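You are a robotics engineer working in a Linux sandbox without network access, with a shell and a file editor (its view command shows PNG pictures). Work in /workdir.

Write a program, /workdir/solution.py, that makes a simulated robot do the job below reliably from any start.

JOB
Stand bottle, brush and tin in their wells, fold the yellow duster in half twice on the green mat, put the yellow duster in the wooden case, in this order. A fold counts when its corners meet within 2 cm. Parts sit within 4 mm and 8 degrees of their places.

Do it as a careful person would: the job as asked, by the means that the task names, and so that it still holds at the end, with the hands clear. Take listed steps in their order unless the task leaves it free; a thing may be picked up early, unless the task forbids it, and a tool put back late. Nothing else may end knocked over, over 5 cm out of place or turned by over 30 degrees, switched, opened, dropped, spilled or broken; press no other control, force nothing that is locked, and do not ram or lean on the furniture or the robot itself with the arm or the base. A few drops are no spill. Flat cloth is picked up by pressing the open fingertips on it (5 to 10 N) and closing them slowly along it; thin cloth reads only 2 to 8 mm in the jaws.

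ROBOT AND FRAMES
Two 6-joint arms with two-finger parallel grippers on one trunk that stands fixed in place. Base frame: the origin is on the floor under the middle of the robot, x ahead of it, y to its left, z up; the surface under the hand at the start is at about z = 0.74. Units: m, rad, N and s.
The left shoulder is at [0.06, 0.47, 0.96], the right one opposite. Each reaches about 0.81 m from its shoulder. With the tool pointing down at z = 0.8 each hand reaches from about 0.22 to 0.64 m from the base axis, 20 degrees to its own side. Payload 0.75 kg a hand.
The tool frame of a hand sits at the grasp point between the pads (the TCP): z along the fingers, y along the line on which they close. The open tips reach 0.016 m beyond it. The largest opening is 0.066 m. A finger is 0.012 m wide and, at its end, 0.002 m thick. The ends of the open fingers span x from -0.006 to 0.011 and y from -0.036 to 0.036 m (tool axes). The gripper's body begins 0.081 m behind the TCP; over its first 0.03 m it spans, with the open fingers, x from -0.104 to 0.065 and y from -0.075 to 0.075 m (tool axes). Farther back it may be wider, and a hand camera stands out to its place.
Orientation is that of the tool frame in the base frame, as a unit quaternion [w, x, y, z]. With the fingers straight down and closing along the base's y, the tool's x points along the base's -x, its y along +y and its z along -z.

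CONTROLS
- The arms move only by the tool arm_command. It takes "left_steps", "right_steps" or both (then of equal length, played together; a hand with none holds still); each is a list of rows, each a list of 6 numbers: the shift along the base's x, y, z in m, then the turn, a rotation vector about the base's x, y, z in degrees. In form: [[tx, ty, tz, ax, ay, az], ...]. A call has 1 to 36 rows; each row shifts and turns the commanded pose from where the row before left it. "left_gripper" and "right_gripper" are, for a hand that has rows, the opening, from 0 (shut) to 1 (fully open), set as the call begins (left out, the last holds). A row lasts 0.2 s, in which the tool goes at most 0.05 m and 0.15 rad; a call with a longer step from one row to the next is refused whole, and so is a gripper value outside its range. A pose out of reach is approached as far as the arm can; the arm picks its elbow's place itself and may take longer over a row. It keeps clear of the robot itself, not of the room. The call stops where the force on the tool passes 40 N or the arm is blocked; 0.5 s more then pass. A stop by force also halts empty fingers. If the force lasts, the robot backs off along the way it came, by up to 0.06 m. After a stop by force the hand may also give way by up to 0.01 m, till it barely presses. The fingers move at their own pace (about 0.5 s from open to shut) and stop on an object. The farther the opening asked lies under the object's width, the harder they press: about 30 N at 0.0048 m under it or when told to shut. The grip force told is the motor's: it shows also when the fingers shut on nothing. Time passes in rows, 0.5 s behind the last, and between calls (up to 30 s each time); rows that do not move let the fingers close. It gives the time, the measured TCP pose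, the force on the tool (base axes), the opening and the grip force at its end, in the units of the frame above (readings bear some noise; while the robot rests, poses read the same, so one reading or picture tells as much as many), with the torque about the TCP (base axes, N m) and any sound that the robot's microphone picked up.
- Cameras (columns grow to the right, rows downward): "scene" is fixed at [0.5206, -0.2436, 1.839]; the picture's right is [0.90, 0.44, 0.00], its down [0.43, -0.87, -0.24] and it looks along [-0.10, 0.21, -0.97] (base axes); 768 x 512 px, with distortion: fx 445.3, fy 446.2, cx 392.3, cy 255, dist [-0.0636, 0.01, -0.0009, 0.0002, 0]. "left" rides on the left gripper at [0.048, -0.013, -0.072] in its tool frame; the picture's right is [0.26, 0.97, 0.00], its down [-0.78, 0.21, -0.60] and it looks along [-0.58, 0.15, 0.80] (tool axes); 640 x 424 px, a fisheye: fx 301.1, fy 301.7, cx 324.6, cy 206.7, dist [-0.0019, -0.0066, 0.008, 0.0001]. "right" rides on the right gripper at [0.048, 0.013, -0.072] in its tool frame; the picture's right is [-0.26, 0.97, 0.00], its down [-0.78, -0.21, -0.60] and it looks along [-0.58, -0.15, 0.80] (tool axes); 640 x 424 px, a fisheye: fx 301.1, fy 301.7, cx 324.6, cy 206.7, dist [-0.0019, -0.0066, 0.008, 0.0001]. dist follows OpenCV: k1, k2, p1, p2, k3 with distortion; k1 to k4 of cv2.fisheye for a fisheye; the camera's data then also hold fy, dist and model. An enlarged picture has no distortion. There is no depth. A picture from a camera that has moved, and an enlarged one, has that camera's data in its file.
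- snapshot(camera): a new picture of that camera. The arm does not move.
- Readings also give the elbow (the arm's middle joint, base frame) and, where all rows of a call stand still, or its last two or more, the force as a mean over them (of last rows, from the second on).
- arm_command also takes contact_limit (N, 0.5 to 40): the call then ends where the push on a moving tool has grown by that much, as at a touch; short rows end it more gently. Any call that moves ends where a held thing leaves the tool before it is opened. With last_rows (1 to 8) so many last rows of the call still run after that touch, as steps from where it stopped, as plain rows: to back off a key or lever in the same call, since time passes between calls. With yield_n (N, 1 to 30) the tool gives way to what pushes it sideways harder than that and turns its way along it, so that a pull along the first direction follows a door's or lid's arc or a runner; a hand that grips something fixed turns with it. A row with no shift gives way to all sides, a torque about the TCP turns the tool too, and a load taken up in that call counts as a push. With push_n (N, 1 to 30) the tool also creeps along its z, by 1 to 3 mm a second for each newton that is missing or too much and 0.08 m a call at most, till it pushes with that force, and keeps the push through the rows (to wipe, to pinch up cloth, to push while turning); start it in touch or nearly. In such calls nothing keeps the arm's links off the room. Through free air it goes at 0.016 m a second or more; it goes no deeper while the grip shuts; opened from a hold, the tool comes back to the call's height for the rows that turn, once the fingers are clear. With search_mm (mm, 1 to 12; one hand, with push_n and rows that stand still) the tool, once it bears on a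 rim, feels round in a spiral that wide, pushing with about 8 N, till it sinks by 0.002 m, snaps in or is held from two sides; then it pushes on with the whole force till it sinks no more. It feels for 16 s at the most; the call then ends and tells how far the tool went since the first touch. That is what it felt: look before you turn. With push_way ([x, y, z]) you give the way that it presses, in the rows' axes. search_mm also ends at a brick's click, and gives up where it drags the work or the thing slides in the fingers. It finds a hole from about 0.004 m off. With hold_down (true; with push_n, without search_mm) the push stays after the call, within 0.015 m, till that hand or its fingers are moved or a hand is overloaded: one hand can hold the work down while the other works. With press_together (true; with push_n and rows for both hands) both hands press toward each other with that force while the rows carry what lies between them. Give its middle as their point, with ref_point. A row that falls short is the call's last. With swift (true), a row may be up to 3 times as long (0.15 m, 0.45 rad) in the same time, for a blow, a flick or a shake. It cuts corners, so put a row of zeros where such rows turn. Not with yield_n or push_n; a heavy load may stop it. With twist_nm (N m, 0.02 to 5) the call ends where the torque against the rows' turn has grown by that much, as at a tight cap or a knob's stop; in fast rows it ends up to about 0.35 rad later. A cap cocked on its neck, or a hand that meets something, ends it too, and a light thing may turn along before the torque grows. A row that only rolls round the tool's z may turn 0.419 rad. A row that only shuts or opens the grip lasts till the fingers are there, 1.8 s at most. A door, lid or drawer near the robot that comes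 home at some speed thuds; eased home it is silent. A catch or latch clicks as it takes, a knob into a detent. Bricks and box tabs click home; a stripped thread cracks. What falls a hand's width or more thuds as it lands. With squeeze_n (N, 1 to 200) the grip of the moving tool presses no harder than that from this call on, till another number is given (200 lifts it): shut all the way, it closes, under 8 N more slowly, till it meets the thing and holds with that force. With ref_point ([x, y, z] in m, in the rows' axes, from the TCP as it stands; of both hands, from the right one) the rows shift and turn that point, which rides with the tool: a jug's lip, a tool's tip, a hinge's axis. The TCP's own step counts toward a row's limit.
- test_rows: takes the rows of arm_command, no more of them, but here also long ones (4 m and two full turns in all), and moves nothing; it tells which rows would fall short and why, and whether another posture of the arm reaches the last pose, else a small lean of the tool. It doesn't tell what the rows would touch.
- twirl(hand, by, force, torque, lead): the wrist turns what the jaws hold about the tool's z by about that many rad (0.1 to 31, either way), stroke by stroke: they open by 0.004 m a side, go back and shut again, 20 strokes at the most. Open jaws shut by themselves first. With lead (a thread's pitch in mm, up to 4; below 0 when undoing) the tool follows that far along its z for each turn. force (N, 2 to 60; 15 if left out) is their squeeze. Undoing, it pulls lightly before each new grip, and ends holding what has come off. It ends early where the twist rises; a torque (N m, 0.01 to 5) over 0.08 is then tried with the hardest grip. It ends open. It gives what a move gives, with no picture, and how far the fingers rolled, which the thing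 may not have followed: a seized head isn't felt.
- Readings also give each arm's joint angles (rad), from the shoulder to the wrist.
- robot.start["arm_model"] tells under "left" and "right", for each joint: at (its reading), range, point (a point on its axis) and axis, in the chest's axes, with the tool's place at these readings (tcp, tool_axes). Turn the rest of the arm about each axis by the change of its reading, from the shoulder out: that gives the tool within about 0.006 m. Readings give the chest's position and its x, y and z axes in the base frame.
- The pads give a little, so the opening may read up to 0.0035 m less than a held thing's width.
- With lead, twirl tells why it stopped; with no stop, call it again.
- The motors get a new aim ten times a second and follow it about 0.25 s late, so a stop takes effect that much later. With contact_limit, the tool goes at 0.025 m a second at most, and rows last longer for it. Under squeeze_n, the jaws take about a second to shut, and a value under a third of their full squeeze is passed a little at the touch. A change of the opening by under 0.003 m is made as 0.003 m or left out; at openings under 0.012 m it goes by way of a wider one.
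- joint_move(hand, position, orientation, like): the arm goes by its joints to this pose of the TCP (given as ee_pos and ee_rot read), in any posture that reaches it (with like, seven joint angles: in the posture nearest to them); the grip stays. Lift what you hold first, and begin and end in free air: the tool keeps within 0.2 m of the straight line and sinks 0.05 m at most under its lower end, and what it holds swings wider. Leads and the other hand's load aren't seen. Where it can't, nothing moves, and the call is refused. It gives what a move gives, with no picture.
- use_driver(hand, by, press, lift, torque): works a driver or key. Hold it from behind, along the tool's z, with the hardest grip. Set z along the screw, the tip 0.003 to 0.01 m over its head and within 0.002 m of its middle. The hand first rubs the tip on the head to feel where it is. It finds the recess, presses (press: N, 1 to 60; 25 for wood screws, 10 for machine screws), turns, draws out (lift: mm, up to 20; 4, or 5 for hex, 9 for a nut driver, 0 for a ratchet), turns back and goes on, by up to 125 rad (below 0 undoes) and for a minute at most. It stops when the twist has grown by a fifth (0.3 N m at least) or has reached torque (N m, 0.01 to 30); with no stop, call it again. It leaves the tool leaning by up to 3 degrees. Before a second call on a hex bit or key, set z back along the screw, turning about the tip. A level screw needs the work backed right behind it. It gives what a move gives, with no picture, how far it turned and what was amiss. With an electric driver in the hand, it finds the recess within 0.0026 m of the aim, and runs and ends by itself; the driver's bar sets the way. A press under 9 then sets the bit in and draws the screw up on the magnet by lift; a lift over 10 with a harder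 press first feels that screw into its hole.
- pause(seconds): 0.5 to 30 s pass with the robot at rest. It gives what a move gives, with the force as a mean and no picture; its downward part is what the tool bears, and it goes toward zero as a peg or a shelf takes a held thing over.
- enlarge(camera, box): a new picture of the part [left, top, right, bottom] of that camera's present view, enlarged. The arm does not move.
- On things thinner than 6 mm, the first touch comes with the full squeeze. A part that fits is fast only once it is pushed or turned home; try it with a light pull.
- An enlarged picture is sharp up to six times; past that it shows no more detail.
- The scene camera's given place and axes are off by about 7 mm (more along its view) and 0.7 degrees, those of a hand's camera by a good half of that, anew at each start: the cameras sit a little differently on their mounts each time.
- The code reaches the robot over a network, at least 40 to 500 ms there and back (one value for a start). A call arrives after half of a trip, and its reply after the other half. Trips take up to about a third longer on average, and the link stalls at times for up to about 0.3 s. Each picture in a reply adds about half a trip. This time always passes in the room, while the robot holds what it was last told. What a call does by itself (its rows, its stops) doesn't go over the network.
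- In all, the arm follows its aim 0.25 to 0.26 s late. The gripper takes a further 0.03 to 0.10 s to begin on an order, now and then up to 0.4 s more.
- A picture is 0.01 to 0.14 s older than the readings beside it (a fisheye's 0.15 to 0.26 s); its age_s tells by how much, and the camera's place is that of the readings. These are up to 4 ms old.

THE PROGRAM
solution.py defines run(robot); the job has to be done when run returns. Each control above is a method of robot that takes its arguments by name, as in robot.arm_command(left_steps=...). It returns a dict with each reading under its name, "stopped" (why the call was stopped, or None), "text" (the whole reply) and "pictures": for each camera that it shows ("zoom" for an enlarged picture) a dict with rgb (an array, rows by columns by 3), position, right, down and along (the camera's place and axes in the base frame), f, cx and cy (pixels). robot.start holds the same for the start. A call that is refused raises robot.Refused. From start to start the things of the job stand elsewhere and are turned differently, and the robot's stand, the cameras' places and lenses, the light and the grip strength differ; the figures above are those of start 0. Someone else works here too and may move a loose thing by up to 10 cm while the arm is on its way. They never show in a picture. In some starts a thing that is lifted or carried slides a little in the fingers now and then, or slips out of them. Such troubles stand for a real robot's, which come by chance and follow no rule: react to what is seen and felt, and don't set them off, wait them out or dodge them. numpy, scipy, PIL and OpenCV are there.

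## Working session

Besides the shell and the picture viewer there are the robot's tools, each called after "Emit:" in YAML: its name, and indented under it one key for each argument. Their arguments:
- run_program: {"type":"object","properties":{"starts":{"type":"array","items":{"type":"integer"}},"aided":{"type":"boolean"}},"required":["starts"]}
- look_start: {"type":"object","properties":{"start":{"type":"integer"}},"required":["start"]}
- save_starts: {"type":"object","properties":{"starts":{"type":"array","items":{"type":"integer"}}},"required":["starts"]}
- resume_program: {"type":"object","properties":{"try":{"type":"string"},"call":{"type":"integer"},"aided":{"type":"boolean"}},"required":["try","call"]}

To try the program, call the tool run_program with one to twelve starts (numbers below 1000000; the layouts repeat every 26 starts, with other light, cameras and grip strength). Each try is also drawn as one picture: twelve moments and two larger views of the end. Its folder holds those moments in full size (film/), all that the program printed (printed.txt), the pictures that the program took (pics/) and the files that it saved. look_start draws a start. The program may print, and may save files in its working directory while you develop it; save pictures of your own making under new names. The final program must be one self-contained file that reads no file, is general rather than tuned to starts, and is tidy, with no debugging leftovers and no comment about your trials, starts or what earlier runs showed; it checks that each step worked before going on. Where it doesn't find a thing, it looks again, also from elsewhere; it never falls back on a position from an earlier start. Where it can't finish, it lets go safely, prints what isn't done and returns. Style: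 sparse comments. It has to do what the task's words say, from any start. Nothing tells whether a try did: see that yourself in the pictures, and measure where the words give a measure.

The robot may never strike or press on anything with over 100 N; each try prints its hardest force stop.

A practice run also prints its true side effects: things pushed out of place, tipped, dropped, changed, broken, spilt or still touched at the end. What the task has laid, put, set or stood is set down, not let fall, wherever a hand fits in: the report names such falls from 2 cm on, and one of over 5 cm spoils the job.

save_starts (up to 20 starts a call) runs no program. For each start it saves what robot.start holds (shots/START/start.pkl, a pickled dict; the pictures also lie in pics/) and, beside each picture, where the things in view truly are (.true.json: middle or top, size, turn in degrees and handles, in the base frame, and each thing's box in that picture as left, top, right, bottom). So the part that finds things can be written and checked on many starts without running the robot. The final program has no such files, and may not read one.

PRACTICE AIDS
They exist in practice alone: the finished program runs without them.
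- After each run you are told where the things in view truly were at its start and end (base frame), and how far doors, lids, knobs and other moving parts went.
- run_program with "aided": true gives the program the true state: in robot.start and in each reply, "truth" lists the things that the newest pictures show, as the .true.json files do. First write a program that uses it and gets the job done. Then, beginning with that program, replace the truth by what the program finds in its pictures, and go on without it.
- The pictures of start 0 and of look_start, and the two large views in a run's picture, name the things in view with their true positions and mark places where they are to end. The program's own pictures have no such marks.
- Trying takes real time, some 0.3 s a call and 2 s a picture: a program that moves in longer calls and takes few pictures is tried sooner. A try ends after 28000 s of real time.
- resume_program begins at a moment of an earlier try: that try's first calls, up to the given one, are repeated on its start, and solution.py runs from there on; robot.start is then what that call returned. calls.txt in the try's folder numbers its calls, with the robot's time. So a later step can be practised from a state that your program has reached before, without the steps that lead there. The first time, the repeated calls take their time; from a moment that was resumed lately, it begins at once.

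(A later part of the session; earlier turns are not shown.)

```bash
cd /workdir; cat src/a_geom.py src/b_arm.py
```

```text
import cv2
import numpy as np
from scipy.optimize import least_squares
from scipy.spatial.transform import Rotation

TABLE = 0.74
UP = np.array([0.0, 0.0, 1.0])
SHOULDER = {"left": np.array([0.06, 0.47, 0.96]), "right": np.array([0.06, -0.47, 0.96])}
UPPER_ARM, ELBOW_KINK = np.hypot(0.3, 0.06), np.arctan2(0.06, 0.3)
FOREARM, HAND = 0.3, 0.1997


class Trouble(Exception):
    """A step that could not be done."""


# ---------------------------------------------------------------- geometry

def unit(v):
    return v / (np.linalg.norm(v, axis=-1, keepdims=True) + 1e-12)


def norm(v):
    return np.linalg.norm(v, axis=-1)


def rot(v):
    return cv2.Rodrigues(np.asarray(v, float))[0]


def rotvec(R):
    return Rotation.from_matrix(R).as_rotvec()


def rot_y(a):
    c, s = np.cos(a), np.sin(a)
    return np.array([[c, 0, s], [0, 1, 0], [-s, 0, c]])


def rot_z(a):
    c, s = np.cos(a), np.sin(a)
    return np.array([[c, -s, 0], [s, c, 0], [0, 0, 1]])


def wrap(a, period=2 * np.pi):
    return (a + period / 2) % period - period / 2


def heading(v):
    return np.arctan2(v[1], v[0])


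def flat(a):
    return np.array([np.cos(a), np.sin(a), 0.0])


def at_height(p, z):
    return np.array([p[0], p[1], z])


class Pose:
    def __init__(self, p=(0, 0, 0), R=np.eye(3)):
        self.p, self.R = np.array(p, float), np.array(R, float)

    def __matmul__(self, other):
        if isinstance(other, Pose):
            return Pose(self.p + self.R @ other.p, self.R @ other.R)
        return np.asarray(other, float) @ self.R.T + self.p

    def __add__(self, shift):
        return Pose(self.p + shift, self.R)

    def __sub__(self, shift):
        return Pose(self.p - shift, self.R)

    def inv(self):
        return Pose(-self.R.T @ self.p, self.R.T)

    def nudged(self, x):
        return Pose(self.p + x[:3], rot(x[3:6]) @ self.R)

    def gap(self, other):
        return np.r_[other.p - self.p, rotvec(other.R @ self.R.T)]

    def toward(self, other, t):
        return self.nudged(self.gap(other) * t)

    @property
    def yaw(self):
        return heading(self.R[:, 0])

    @property
    def lean(self):
        return np.arccos(np.clip(self.R[2, 2], -1, 1))


def tool_axes(yaw, tilt=0.0):
    """Fingers closing level and across the heading yaw, leaning toward it by tilt."""
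    return rot_z(yaw) @ rot_y(-tilt) @ np.diag([-1.0, 1.0, -1.0])


def forward(side, q):
    R = rot_z(q[0])
    p = SHOULDER[side] + R @ rot_y(q[1]) @ [0.06, 0, 0.3]
    R = R @ rot_y(q[1] + q[2])
    p = p + R[:, 2] * FOREARM
    R = R @ rot_z(q[3]) @ rot_y(q[4]) @ rot_z(q[5])
    return Pose(p + R[:, 2] * HAND, R)


def inverse(side, pose):
    """Joint angles for a pose; out of reach, those of the stretched arm."""
    w = pose.p - pose.R[:, 2] * HAND - SHOULDER[side]
    waist, r = heading(w), np.hypot(w[0], w[1])
    bend = np.arccos(np.clip((w @ w - UPPER_ARM ** 2 - FOREARM ** 2) / (2 * UPPER_ARM * FOREARM), -1, 1))
    lift = np.arctan2(r, w[2]) - np.arctan2(FOREARM * np.sin(bend), UPPER_ARM + FOREARM * np.cos(bend))
    M = (rot_z(waist) @ rot_y(lift + bend)).T @ pose.R
    return np.array([waist, lift - ELBOW_KINK, bend + ELBOW_KINK, np.arctan2(M[1, 2], M[0, 2]),
                     np.arccos(np.clip(M[2, 2], -1, 1)), np.arctan2(M[2, 1], -M[2, 0])])


class Picture:
    def __init__(self, data):
        self.rgb = np.asarray(data["rgb"])
        u, _, v = np.linalg.svd(np.array([data["right"], data["down"], data["along"]], float).T)
        self.told = self.pose = Pose(data["position"], u @ v)
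        self.focal = np.array([data["f"], data.get("fy", data["f"])], float)
        self.middle = np.array([data["cx"], data["cy"]], float)
        self.model = data.get("model")
        self.dist = np.array(data.get("dist", np.zeros(5)), float)
        self.size = np.array(self.rgb.shape[1::-1])

    def project(self, points, pose=None):
        pose = pose or self.pose
        c = (np.asarray(points, float) - pose.p) @ pose.R
        xy, z = c[..., :2], c[..., 2:]
        if self.model == "fisheye":
            r = norm(xy)[..., None] + 1e-12
            t = np.arctan2(r, z)
            xy = xy / r * t * (1 + np.polyval(np.r_[self.dist[3::-1], 0], t * t))
        else:
            xy = xy / np.maximum(z, 1e-3)
            if self.dist.any():
                k1, k2, p1, p2, k3 = self.dist
                r2 = (xy ** 2).sum(-1, keepdims=True)
                skew = 2 * xy * (xy @ [p2, p1])[..., None] + r2 * [p2, p1]
                xy = xy * (1 + np.polyval([k3, k2, k1, 0], np.minimum(r2, 1.5))) + skew
        return xy * self.focal + self.middle

    def rays(self, pixels):
        pixels = np.asarray(pixels, float)
        q = ((pixels - self.middle) / self.focal).reshape(-1, 1, 2)
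        if self.model == "fisheye":
            q = cv2.fisheye.undistortPoints(q, np.eye(3), self.dist[:4])
        elif self.dist.any():
            q = cv2.undistortPoints(q, np.eye(3), self.dist)
        d = np.c_[q.reshape(-1, 2), np.ones(len(q))] @ self.pose.R.T
        return unit(d).reshape(pixels.shape[:-1] + (3,))

    def on_plane(self, pixels, z):
        d = self.rays(pixels)
        return self.pose.p + d * (z - self.pose.p[2]) / np.minimum(d[..., 2:], -1e-3)

    def holds(self, pixels, margin=0):
        inside = ((pixels >= margin) & (pixels <= self.size - 1 - margin)).all(-1)
        if self.model == "fisheye":
            inside &= norm(pixels - self.middle) < 315 - margin
        return inside

    def box(self, points, margin=0):
        uv = self.project(points)
        low = np.clip(uv.min(0) - margin, 0, self.size - 24)
        high = np.clip(uv.max(0) + margin, low + 24, self.size)
        return [int(v) for v in np.r_[low, high]]


# ---------------------------------------------------------------- arms

JOINT_PLAY = np.array([0.5, 0.5, 1.0, 2.0, 2.0, 3.0]) / 1e3
FULL_OPEN = 0.066


def friction_leads(q):
    """How far the command has to lead joints that turn back, and joints that turn ahead."""
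    wrist = UPPER_ARM * np.sin(q[1] + ELBOW_KINK) + FOREARM * np.sin(q[1] + q[2])
    hand = HAND * (np.sin(q[1] + q[2]) * np.cos(q[4]) + np.cos(q[1] + q[2]) * np.sin(q[4]) * np.cos(q[3]))
    return np.array([[-2.0, -3 - 74 * wrist - 23 * hand, -14.0, -3.0, -3.5, -3.5],
                     [1.5, 9 - 26 * wrist - 25 * hand, -1.0, 3.0, 3.5, 3.0]]) / 1e3


def slack(q):
    """How far a posture is from the stretched arm, the straight wrist and the joints' ends (rad)."""
    return min(q[2] - 0.5, 2.9 - q[2], q[4] - 0.3, 2.1 - q[4], 2.9 - abs(q[3]), 2.9 - abs(q[5]), 1.15 - q[1])


class Arm:
    """One arm. Poses and joint angles are the true ones: the readings corrected by the surveyed offsets."""

    def __init__(self, rig, side):
        self.rig, self.side = rig, side
        self.sign = 1 if side == "left" else -1
        self.offsets, self.mount_error = np.zeros(6), np.zeros(6)
        self.mount = self.read.inv() @ Picture(rig.state["pictures"][side]).told
        self.way, self.learned = np.zeros(6), np.zeros((2, 6))
        self.command, self.q = self.read, self.joints

    def reading(self, name):
        return self.rig.state[f"{self.side}_{name}"]

    @property
    def read(self):
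        w, x, y, z = self.reading("ee_rot")
        return Pose(self.reading("ee_pos"), Rotation.from_quat([x, y, z, w]).as_matrix())

    @property
    def joints(self):
        return inverse(self.side, self.read) + self.offsets

    @property
    def pose(self):
        return forward(self.side, self.joints)

    @property
    def aim(self):
        return forward(self.side, self.q)

    @property
    def width(self):
        return self.reading("grip_width")

    @property
    def camera(self):
        return self.mount.nudged(self.mount_error)

    def rebase(self, learn=True):
        """Take up the path from where the arm has got to; a free arm also shows its friction."""
        self.q = self.joints
        lead = inverse(self.side, self.command) + self.offsets - self.q
        back, ahead = friction_leads(self.q) + self.learned
        way = 2 * (lead - back) / np.maximum(ahead - back, 1e-3) - 1
        if learn:
            way = np.where(np.abs(self.way) == 1, self.way * 2, way)
            self.learned += [(way < -1) * (lead - back), (way > 1) * (lead - ahead)]
            overlap = np.maximum(np.diff(friction_leads(self.q) + self.learned, axis=0)[0] * -1 + 1e-3, 0)
            self.learned += [-overlap * (way > 1), overlap * (way < -1)]
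        self.way = np.clip(way, -1, 1)

    def resync(self):
        self.command = self.read
        self.learned[:] = 0
        self.rebase(learn=False)

    def commands(self, path):
        out = []
        for q in path:
            self.way = np.clip(self.way + (q - self.q) / JOINT_PLAY, -1, 1)
            self.q = q
            back, ahead = friction_leads(q) + self.learned
            out.append(forward(self.side, q - self.offsets + back + (ahead - back) * (self.way + 1) / 2))
        return out

    def line(self, poses, step=0.04):
        """Joint path along straight lines through the poses."""
        path, last = [], self.aim
        for pose in poses:
            gap = last.gap(pose)
            n = int(max(norm(gap[:3]) / step, norm(gap[3:]) / min(0.12, 6 * step))) + 1
            path += [inverse(self.side, last.nudged(gap * (i + 1) / n)) for i in range(n)]
            last = pose
        return path

    def swing(self, pose, step=0.04):
        """Joint path straight through joint space."""
        goal = inverse(self.side, pose)
        fine = [forward(self.side, q) for q in np.linspace(self.q, goal, 9)]
        gaps = np.array([a.gap(b) for a, b in zip(fine, fine[1:])])
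        n = int(8 * max(norm(gaps[:, :3]).max() / step, norm(gaps[:, 3:]).max() / min(0.13, 4 * step))) + 1
        return list(np.linspace(self.q, goal, n + 1)[1:])

    def follow(self, poses, step=0.04, free=True, **options):
        if free:
            self.rebase()
        return self.rig.play({self: self.line(poses, step)}, **options)

    def settle(self, pose, within=0.001, tries=4):
        for _ in range(tries):
            gap = self.pose.gap(pose)
            if norm(gap[:3]) < within and norm(gap[3:]) < 0.012:
                break
            self.follow([pose], 0.01)

    def grip(self, width, rows=1, **options):
        return self.rig.play({self: [self.q] * rows}, grips={self: width}, **options)

    def look(self, points=None):
        """A picture from this hand, enlarged on the points if there are any."""
        pic = Picture(self.rig.robot.snapshot(camera=self.side)["pictures"][self.side])
        pic.q = inverse(self.side, pic.told @ self.mount.inv())
        pic.tool = forward(self.side, pic.q + self.offsets)
        pic.pose = pic.tool @ self.camera
        return pic


class Rig:
    def __init__(self, robot):
        self.robot, self.state = robot, robot.start
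        self.left, self.right = self.arms = Arm(self, "left"), Arm(self, "right")
        self.overview = Picture(robot.start["pictures"]["scene"])

    def play(self, paths, grips=None, rest=0, **options):
        """Run joint paths side by side; returns why they were stopped, or None."""
        n = max(len(path) for path in paths.values()) + rest
        poses = {arm: arm.commands(path + path[-1:] * (n - len(path))) for arm, path in paths.items()}
        rows = {arm: [] for arm in paths}
        for i in range(n):
            gaps = {arm: arm.command.gap(poses[arm][i]) for arm in paths}
            parts = int(max(max(norm(g[:3]) / 0.049, norm(g[3:]) / 0.147) for g in gaps.values())) + 1
            for arm, g in gaps.items():
                rows[arm] += [[round(float(v) / parts, 7) for v in np.r_[g[:3], np.degrees(g[3:])]]] * parts
                arm.command = poses[arm][i]
        options.update({arm.side + "_gripper": float(np.clip(w / FULL_OPEN, 0, 1)) for arm, w in (grips or {}).items()})
        for i in range(0, len(next(iter(rows.values()))), 36):
            self.state = self.robot.arm_command(**{a.side + "_steps": r[i:i + 36] for a, r in rows.items()}, **options)
            if self.state["stopped"]:
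                for arm in paths:
                    arm.resync()
                return self.state["stopped"]
        return None

    def travel(self, goals, step=0.04, **options):
        for arm in goals:
            arm.rebase()
        return self.play({arm: arm.swing(pose, step) for arm, pose in goals.items()}, **options)

    def park(self, *arms, **options):
        return self.travel({a: Pose([0.24, a.sign * 0.66, 1.0], tool_axes(a.sign * 0.3)) for a in arms or self.arms},
                           **options)

    def look(self, points=None):
        """A picture from the scene camera, enlarged on the points if there are any."""
        if points is None:
            pic = Picture(self.robot.snapshot(camera="scene")["pictures"]["scene"])
        else:
            pic = Picture(self.robot.enlarge(camera="scene", box=self.overview.box(points, 3))["pictures"]["zoom"])
        pic.pose = self.overview.pose
        return pic
```

```bash
cd /workdir; cat src/c_fit.py src/d_survey.py
```

```text
# ---------------------------------------------------------------- fitting shapes to pictures

def tones(rgb):
    """Log red/green, log green/blue and log brightness."""
    v = np.log(np.asarray(rgb, np.float32) + 6)
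    return np.stack([v[..., 0] - v[..., 1], v[..., 1] - v[..., 2], v.mean(-1)], -1)


def sample(image, pixels):
    uv = np.asarray(pixels, np.float32)
    grid = uv.reshape(len(uv), -1, 2)
    out = cv2.remap(image, grid[..., 0], grid[..., 1], cv2.INTER_LINEAR, borderMode=cv2.BORDER_REPLICATE)
    return out.reshape(uv.shape[:-1] + image.shape[2:])


class Edges:
    """Points on a shape's edges, with their direction, a way into the shape and the tone step to expect."""

    def __init__(self):
        self.parts = []

    def add(self, points, along, inward, step, keep=True):
        rows = np.hstack([np.broadcast_to(v, points.shape) for v in (points, along, inward, step)])
        self.parts.append(rows[np.broadcast_to(keep, len(rows))])

    def table(self):
        return np.vstack(self.parts).reshape(-1, 4, 3).transpose(1, 0, 2)


class Fit:
    def __init__(self, pose, info, share, count, error):
        self.pose, self.info, self.share, self.count, self.error = pose, info, share, count, error


def seen_edges(pic, shape, pose, hidden):
    points, along, inward, step = shape(pose.inv() @ pic.pose.p).table()
    uv = pic.project(pose @ points)
    t = unit(pic.project(pose @ (points + 1e-4 * along)) - uv)
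    n = t[:, ::-1] * [-1, 1]
    n *= np.sign(((pic.project(pose @ (points + 1e-4 * inward)) - uv) * n).sum(1))[:, None]
    keep = pic.holds(uv, 4) & ((pose @ points - pic.pose.p) @ pic.pose.R[:, 2] > 0.01)
    if hidden is not None:
        keep &= sample(hidden, uv) == 0
    return points[keep], uv[keep], n[keep], step[keep]


def pixel_slopes(pic, pose, points, uv, spread):
    return np.stack([pic.project(pose.nudged(s * 1e-3) @ points) - uv for s in spread.T], -1) * 1e3


def search_shape(pic, shape, pose, spread, hidden):
    """Cross-entropy search, coarse to fine, for the pose whose edges show the expected contrast."""
    rng = np.random.default_rng(0)
    k = spread.shape[1]
    mean, cov = np.zeros(k), np.eye(k)
    for _ in range(7):
        at = pose.nudged(spread @ mean)
        points, uv, n, step = seen_edges(pic, shape, at, hidden)
        if len(points) < 12:
            break
        few = slice(None, None, len(points) // 160 + 1)
        points, uv, n, step = points[few], uv[few], n[few], step[few]
        slopes = pixel_slopes(pic, at, points, uv, spread)
        tries = rng.multivariate_normal(np.zeros(k), cov, 900)
        moves = np.einsum("ijk,mk->mij", slopes, tries)
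        scale = np.clip(0.5 * np.sqrt(((moves * n).sum(-1) ** 2).mean()), 1.5, 12)
        image = tones(cv2.GaussianBlur(pic.rgb, (0, 0), scale / 2))
        contrast = sample(image, uv + moves + scale * n) - sample(image, uv + moves - scale * n)
        score = np.clip((contrast * step).sum(-1), -0.3, 1).mean(1) - 0.002 * ((tries + mean) ** 2).sum(1)
        best = tries[np.argsort(-score)[:40]]
        mean, cov = mean + best.mean(0), 0.8 * np.cov(best.T).reshape(k, k) + 0.12 * cov
    return mean


def match_edges(image, uv, n, step, reach):
    """Offset along each normal of the nearest edge with the expected tone step; NaN where there is none."""
    s = np.arange(-reach - 2, reach + 2.25, 0.5)
    line = uv[:, None] + s[:, None] * n[:, None]
    side = n[:, None, ::-1] * [-1, 1]
    rgb = sum(sample(image, line + d * side) for d in (-1.5, -0.5, 0.5, 1.5)) / 4
    tone = (tones(rgb) * step[:, None]).sum(-1)
    contrast = tone[:, 8:] - tone[:, :-8]
    slope = norm(rgb[:, 6:-2] - rgb[:, 2:-6])
    s = s[4:-4]
    peak = (slope[:, 1:-1] >= slope[:, :-2]) & (slope[:, 1:-1] > slope[:, 2:]) & (contrast[:, 1:-1] > 0.35)
    worth = np.minimum(contrast, 1.5) * np.sqrt(slope) * np.exp(-0.7 * (s / reach) ** 2)
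    i, rows = np.where(peak, worth[:, 1:-1], -1).argmax(1) + 1, np.arange(len(uv))
    a, b, c = slope[rows, i - 1], slope[rows, i], slope[rows, i + 1]
    return np.where(peak.any(1), s[i] + 0.25 * (c - a) / np.maximum(2 * b - a - c, 1e-6), np.nan)


def fit_shape(pic, shape, pose, spread, hidden=None, search=True):
    """Fit a shape to a picture. The columns of spread are the likely shifts and turns of its pose."""
    spread = np.diag(spread) if np.ndim(spread) == 1 else spread
    spread = spread[:, norm(spread.T) > 0]
    u = search_shape(pic, shape, pose, spread, hidden) if search else np.zeros(spread.shape[1])
    image = cv2.GaussianBlur(pic.rgb.astype(np.float32), (0, 0), 0.7)
    for reach in (6, 4, 3, 2.5):
        at = pose.nudged(spread @ u)
        points, uv, n, step = seen_edges(pic, shape, at, hidden)
        offset = match_edges(image, uv, n, step, reach) if len(points) else np.zeros(0)
        found = np.isfinite(offset)
        if found.sum() < 8:
            return Fit(pose, np.zeros((6, 6)), 0.0, 0, np.inf)
        full = np.einsum("ijk,ij->ik", pixel_slopes(pic, at, points, uv, np.eye(6) * 0.01), n)[found] * 100
        slopes, offset, du = full @ spread, offset[found], np.zeros(len(u))
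        for width in np.array([1, 0.6, 0.4, 0.3]) * reach:
            weight = 0.25 / (1 + ((offset - slopes @ du) / width) ** 2) ** 2
            normal = slopes.T @ (slopes * weight[:, None]) + np.eye(len(u))
            du = np.linalg.solve(normal, slopes.T @ (weight * offset) - u)
        u = u + du
    left = np.abs(offset - slopes @ du)
    good = left < 1.5
    return Fit(pose.nudged(spread @ u), full.T @ (full * weight[:, None]), good.sum() / len(points),
               int(good.sum()), np.sqrt(np.mean(np.minimum(left, 1.5) ** 2)))


def sway(pic, pose, shift, turn):
    """The spread of a shape's seeming pose that comes from an uncertain camera."""
    spread = np.diag([shift] * 3 + [turn] * 3)
    spread[:3, 3:] = turn * np.cross(np.eye(3), pose.p - pic.pose.p).T
    return spread


# ---------------------------------------------------------------- shapes of the case and the parts

CASE_HALF, CASE_HIGH, WALL, FLOOR = np.array([0.13, 0.105]), 0.028, 0.006, 0.005
INSERT_X, INSERT_TOP = 0.0672, 0.019
WELL_X = 0.097
WELL_Y = {"bottle": 0.0735, "brush": 0.0019, "tin": -0.0716}
PLAY = 0.0013
BOTTLE_R, TIN_R = 0.016, 0.02
BRUSH_HALF = np.array([0.04, 0.015])

WOOD_ON_MAT = np.array([3.0, 0, 0])
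FOAM_ON_WOOD = np.array([-3.0, -2.5, -0.4])
LIGHTER = np.array([0, 0, 4.0])


def ring(radius, z, n=40):
    a = np.arange(n) * 2 * np.pi / n
    out = np.c_[np.cos(a), np.sin(a), 0 * a]
    return out * radius + UP * z, np.cross(UP, out), out


def rectangle(half, z, gap=0.004, trim=0.003):
    rows = []
    for k in range(4):
        out, along = flat(k * np.pi / 2), flat((k + 1) * np.pi / 2)
        length = half[1 - k % 2] - trim
        for s in np.linspace(-length, length, int(2 * length / gap) + 1):
            rows.append([out * half[k % 2] + along * s + UP * z, along, out])
    return np.array(rows).transpose(1, 0, 2)


def grazing(eye, points, along, out, radius):
    """The outline of a rounded edge whose axis runs through the points."""
    n = unit(np.cross(along, points - eye))
    n *= np.sign((n * out).sum(1))[:, None]
    return points + radius * n, n


RIM = rectangle(CASE_HALF - WALL / 2, CASE_HIGH - WALL / 2, 0.006, 0.008)
FOOT = rectangle(CASE_HALF - WALL / 2, WALL / 2, 0.006, 0.008)
INSERT_HALF = np.array([(CASE_HALF[0] - WALL - INSERT_X) / 2, CASE_HALF[1] - WALL])
INSERT = rectangle(INSERT_HALF, INSERT_TOP, 0.003)
WELL_RIMS = {"bottle": ring(BOTTLE_R + PLAY, INSERT_TOP), "tin": ring(TIN_R + PLAY, INSERT_TOP, 48),
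             "brush": rectangle(BRUSH_HALF[::-1] + PLAY, INSERT_TOP, 0.003)}


def facing(eye, points, out):
    return (unit(eye - points) * out).sum(1)


def case_shape(eye, filled=()):
    edges = Edges()
    points, along, out = RIM
    outline, n = grazing(eye, points, along, out, WALL / 2)
    edges.add(outline, along, -n, WOOD_ON_MAT, facing(eye, outline, out) < -0.02)
    points, along, out = FOOT
    edges.add(grazing(eye, points, along, -UP, WALL / 2)[0], along, UP, WOOD_ON_MAT, facing(eye, points, out) > 0.1)

    def at_level(points, z):
        return points + (eye - points) * ((z - points[:, 2]) / (eye[2] - points[:, 2]))[:, None]

    def over_rim(points):
        return (np.abs(at_level(points, CASE_HIGH - 0.001)[:, :2]) < CASE_HALF - WALL + 1e-4).all(1)

    points, along, out = INSERT
    points = points + [INSERT_X + INSERT_HALF[0], 0, 0]
    front = (out[:, 0] < -0.5) & (facing(eye, points, out) > 0)
    edges.add(points, along, -out, FOAM_ON_WOOD, ~front & over_rim(points))
    edges.add(points, along, -out, LIGHTER, front & (facing(eye, points, out) > 0.2) & over_rim(points))
    points = points - UP * (INSERT_TOP - FLOOR)
    edges.add(points, along, UP, FOAM_ON_WOOD, front & over_rim(points))

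    for name, (points, along, out) in WELL_RIMS.items():
        if name in filled:
            continue
        middle = np.array([WELL_X, WELL_Y[name], 0])

        def within(p):
            if name == "brush":
                return (np.abs(p - middle)[:, :2] < BRUSH_HALF[::-1] + PLAY).all(1)
            return norm((p - middle)[:, :2]) < norm(points[0, :2])

        top = points + middle
        low = top - UP * (INSERT_TOP - FLOOR)
        on_floor = within(at_level(top, FLOOR))
        edges.add(top, along, out, FOAM_ON_WOOD, on_floor & over_rim(top))
        edges.add(top, along, out, LIGHTER, ~on_floor & (np.abs(facing(eye, top, out)) > 0.2) & over_rim(top))
        edges.add(low, along, out, FOAM_ON_WOOD, within(at_level(low, INSERT_TOP)) & over_rim(low))
    return edges


# ---------------------------------------------------------------- finding the case, and surveying the robot on it

def corners_of(middle, half):
    signs = np.array([[a, b, c] for a in (-1, 1) for b in (-1, 1) for c in (-1, 1)])
    return np.asarray(middle, float) + signs * half


class TopView:
    """A picture redrawn on a level plane; rows run along x, columns along y."""

    def __init__(self, pic, low, high, z, cell):
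        self.low, self.z, self.cell = np.array(low[:2], float), z, cell
        x, y = np.meshgrid(np.arange(low[0], high[0], cell), np.arange(low[1], high[1], cell), indexing="ij")
        self.points = np.stack([x, y, 0 * x + z], -1)
        self.pixels = pic.project(self.points)
        self.seen = pic.holds(self.pixels) & ((self.points - pic.pose.p) @ pic.pose.R[:, 2] > 0)
        self.rgb = sample(pic.rgb, self.pixels)

    def point(self, column, row):
        return np.r_[self.low + self.cell * np.array([row, column]), self.z]


def case_guesses(pic):
    view = TopView(pic, [0.1, -0.5], [0.9, 0.6], TABLE + INSERT_TOP, 0.004)
    red, warm, _ = tones(cv2.GaussianBlur(view.rgb, (0, 0), 0.7)).transpose(2, 0, 1)
    green = np.clip((0.1 - red) / 0.12, 0, 1)
    wood = np.clip((red + warm - 0.42) / 0.2, 0, 1) * np.clip((red - 0.15) / 0.1, 0, 1)
    foam = (1 - green) * np.clip((0.62 - red - warm) / 0.15, 0, 1)
    x, y = np.mgrid[-46:47, -46:47] * view.cell
    found = []
    for yaw in np.radians(np.arange(0, 360, 10)):
        u, v = x * np.cos(yaw) + y * np.sin(yaw), y * np.cos(yaw) - x * np.sin(yaw)
        out = np.maximum(np.abs(u) - CASE_HALF[0], np.abs(v) - CASE_HALF[1])
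        holes = (np.abs(u - WELL_X) < 0.019) & (np.abs(v) < 0.092)
        zones = [(green, (out > 0.005) & (out < 0.02)), (wood, (out < -0.008) & (u < INSERT_X - 0.006)),
                 (foam, (out < -WALL) & (u > INSERT_X) & ~holes)]
        score = sum(cv2.filter2D(m * view.seen, -1, (z / z.sum()).astype(np.float32), borderType=0) for m, z in zones)
        _, best, _, at = cv2.minMaxLoc(score)
        found.append((best, Pose(at_height(view.point(*at), TABLE), rot_z(yaw))))
    return [pose for _, pose in sorted(found, key=lambda f: -f[0])[:4]]


def level_spread(shift, turn):
    return np.array([shift, shift, 0, 0, 0, turn])


def finger_shape(eye):
    edges = Edges()
    lines = [([5.9, 28.1, 3], [-11.5, 32.9, -45], 22, [1, 0, 0]), ([14, 30.7, 3], [19.7, 42.7, -25], 22, [-1, 0, 0]),
             ([5.9, 28.1, 3], [14, 28.1, 3], 8, [0, 0, -1])]
    for mirror in ([1e-3, 1e-3, 1e-3], [1e-3, -1e-3, 1e-3]):
        for a, b, n, inward in lines:
            points = np.linspace(a, b, n + 2)[1:-1] * mirror
            edges.add(points, unit(points[1] - points[0]), inward, -0.6 * LIGHTER)
    return edges


def finger_mask(pic, width, grow=0.002):
    """Where the fingers hide the view of their hand's camera."""
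    mask = np.zeros(pic.rgb.shape[:2], np.uint8)
    blade = np.array([[-1.5, 0, 16], [8.5, 0, 16], [8.5, 2, 16], [-17, 0, -58], [-17, 25, -58], [19, 0, -40],
                      [19, 22, -40]]) / 1e3
    root = corners_of([0.009, 0.015, -0.053], [0.026, 0.012, 0.008])
    for mirror in ([1, 1, 1], [1, -1, 1]):
        for part in (blade, root):
            points = (part + [0, width / 2, 0]) * mirror
            points = (points[:, None] + corners_of([0, 0, 0], grow)).reshape(-1, 3)
            hull = cv2.convexHull(np.clip(pic.project(pic.tool @ points), -3e3, 3e3).astype(np.int32))
            cv2.fillConvexPoly(mask, hull, 255)
    return mask


class Survey:
    """Joint offsets, camera mounts and the case's place, adjusted together to all sights of the case."""

    SPREAD = np.r_[([0.015, 0.008, 0.008, 0.04, 0.02, 0.03] + [0.003] * 3 + [0.005] * 3) * 2,
                   [0.005] * 3, [0.008] * 3, 0.05, 0.05, 0.2]

    def __init__(self, rig, case):
        self.rig, self.first, self.case = rig, case, case
        self.sights, self.u = [], np.zeros(len(self.SPREAD))

    def add(self, pic, fit, arm=None, fingers=False):
        axes = np.kron(np.eye(2), pic.pose.R)
        doubt = np.linalg.inv(axes.T @ fit.info @ axes + np.eye(6)) + np.diag([0.0005] * 3 + [0.001] * 3) ** 2
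        weights = np.linalg.cholesky(np.linalg.inv(doubt)).T
        self.sights.append((arm, arm and pic.q, fingers, pic.pose.inv() @ fit.pose, weights))

    def unpack(self, u):
        x = u * self.SPREAD
        return ({arm: x[12 * i:12 * i + 12] for i, arm in enumerate(self.rig.arms)},
                self.rig.overview.told.nudged(x[24:30]), self.first.nudged(np.r_[x[30:32], 0, 0, 0, x[32]]))

    def misfit(self, u):
        errors, overview, case = self.unpack(u)
        out = [u]
        for arm, q, fingers, seen, weights in self.sights:
            camera = arm.mount.nudged(errors[arm][6:]) if arm else overview
            if arm and not fingers:
                camera = forward(arm.side, q + errors[arm][:6]) @ camera
            out.append(weights @ seen.gap(camera.inv() @ (Pose() if fingers else case)))
        return np.concatenate(out)

    def solve(self):
        self.u = least_squares(self.misfit, self.u, loss="soft_l1", f_scale=2.5, max_nfev=12).x
        errors, self.rig.overview.pose, self.case = self.unpack(self.u)
        for arm, x in errors.items():
            arm.q = arm.q + x[:6] - arm.offsets
            arm.offsets, arm.mount_error = x[:6], x[6:]

    def views(self, arm, count=5):
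        """Reachable poses, as unlike as can be, from which the hand sees the case."""
        rng = np.random.default_rng(0)
        options = []
        for _ in range(700):
            axes = tool_axes(rng.uniform(-1.7, 1.7), rng.uniform(-0.15, 0.5)) @ rot_z(rng.uniform(-0.3, 0.3))
            sight = axes @ arm.mount.R @ unit(np.array([0, -0.33, 1]))
            eye = self.case @ [0.02, 0, 0] + rng.uniform(-0.04, 0.04, 3) * [1, 1, 0]
            eye = eye + sight * rng.uniform(0.21, 0.3) / min(sight[2], -0.1)
            pose = Pose(eye - axes @ arm.mount.p, axes)
            q = inverse(arm.side, pose)
            if slack(q) > 0.1 and pose.p[2] > TABLE + 0.14 and pose.p[0] > 0.27 and sight[2] < -0.55:
                options.append(q)
        options, chosen = np.array(options), []
        while len(options) and len(chosen) < count:
            others = np.array(chosen or [options.mean(0)])
            chosen.append(options[norm(options[:, None] - others).min(1).argmax()])
        return [forward(arm.side, q) for q in sorted(chosen, key=lambda q: q[5])]

    def run(self):
        pic = self.rig.look(self.case @ corners_of([0, 0, 0.015], [0.15, 0.12, 0.015]))
        fit = fit_shape(pic, case_shape, self.case, sway(pic, self.case, 0.005, 0.008))
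        if fit.share > 0.4:
            self.add(pic, fit)
        for arm in self.rig.arms[::-1]:
            for pose in self.views(arm):
                self.rig.travel({arm: pose}, rest=1)
                pic = arm.look()
                fit = fit_shape(pic, case_shape, self.case, sway(pic, self.case, 0.008, 0.045), finger_mask(pic, arm.width))
                if fit.share > 0.55 and fit.count > 150:
                    self.add(pic, fit, arm)
                fit = fit_shape(pic, finger_shape, pic.tool, sway(pic, pic.tool, 0.003, 0.004))
                if fit.share > 0.8:
                    self.add(pic, fit, arm, fingers=True)
            self.solve()
            self.rig.park(arm)


def find_case(rig):
    pic = rig.look()
    fits = [fit_shape(pic, case_shape, pose, level_spread(0.008, 0.08)) for pose in case_guesses(pic)]
    best = max(fits, key=lambda fit: fit.share)
    return best.pose if best.share > 0.4 else None
```

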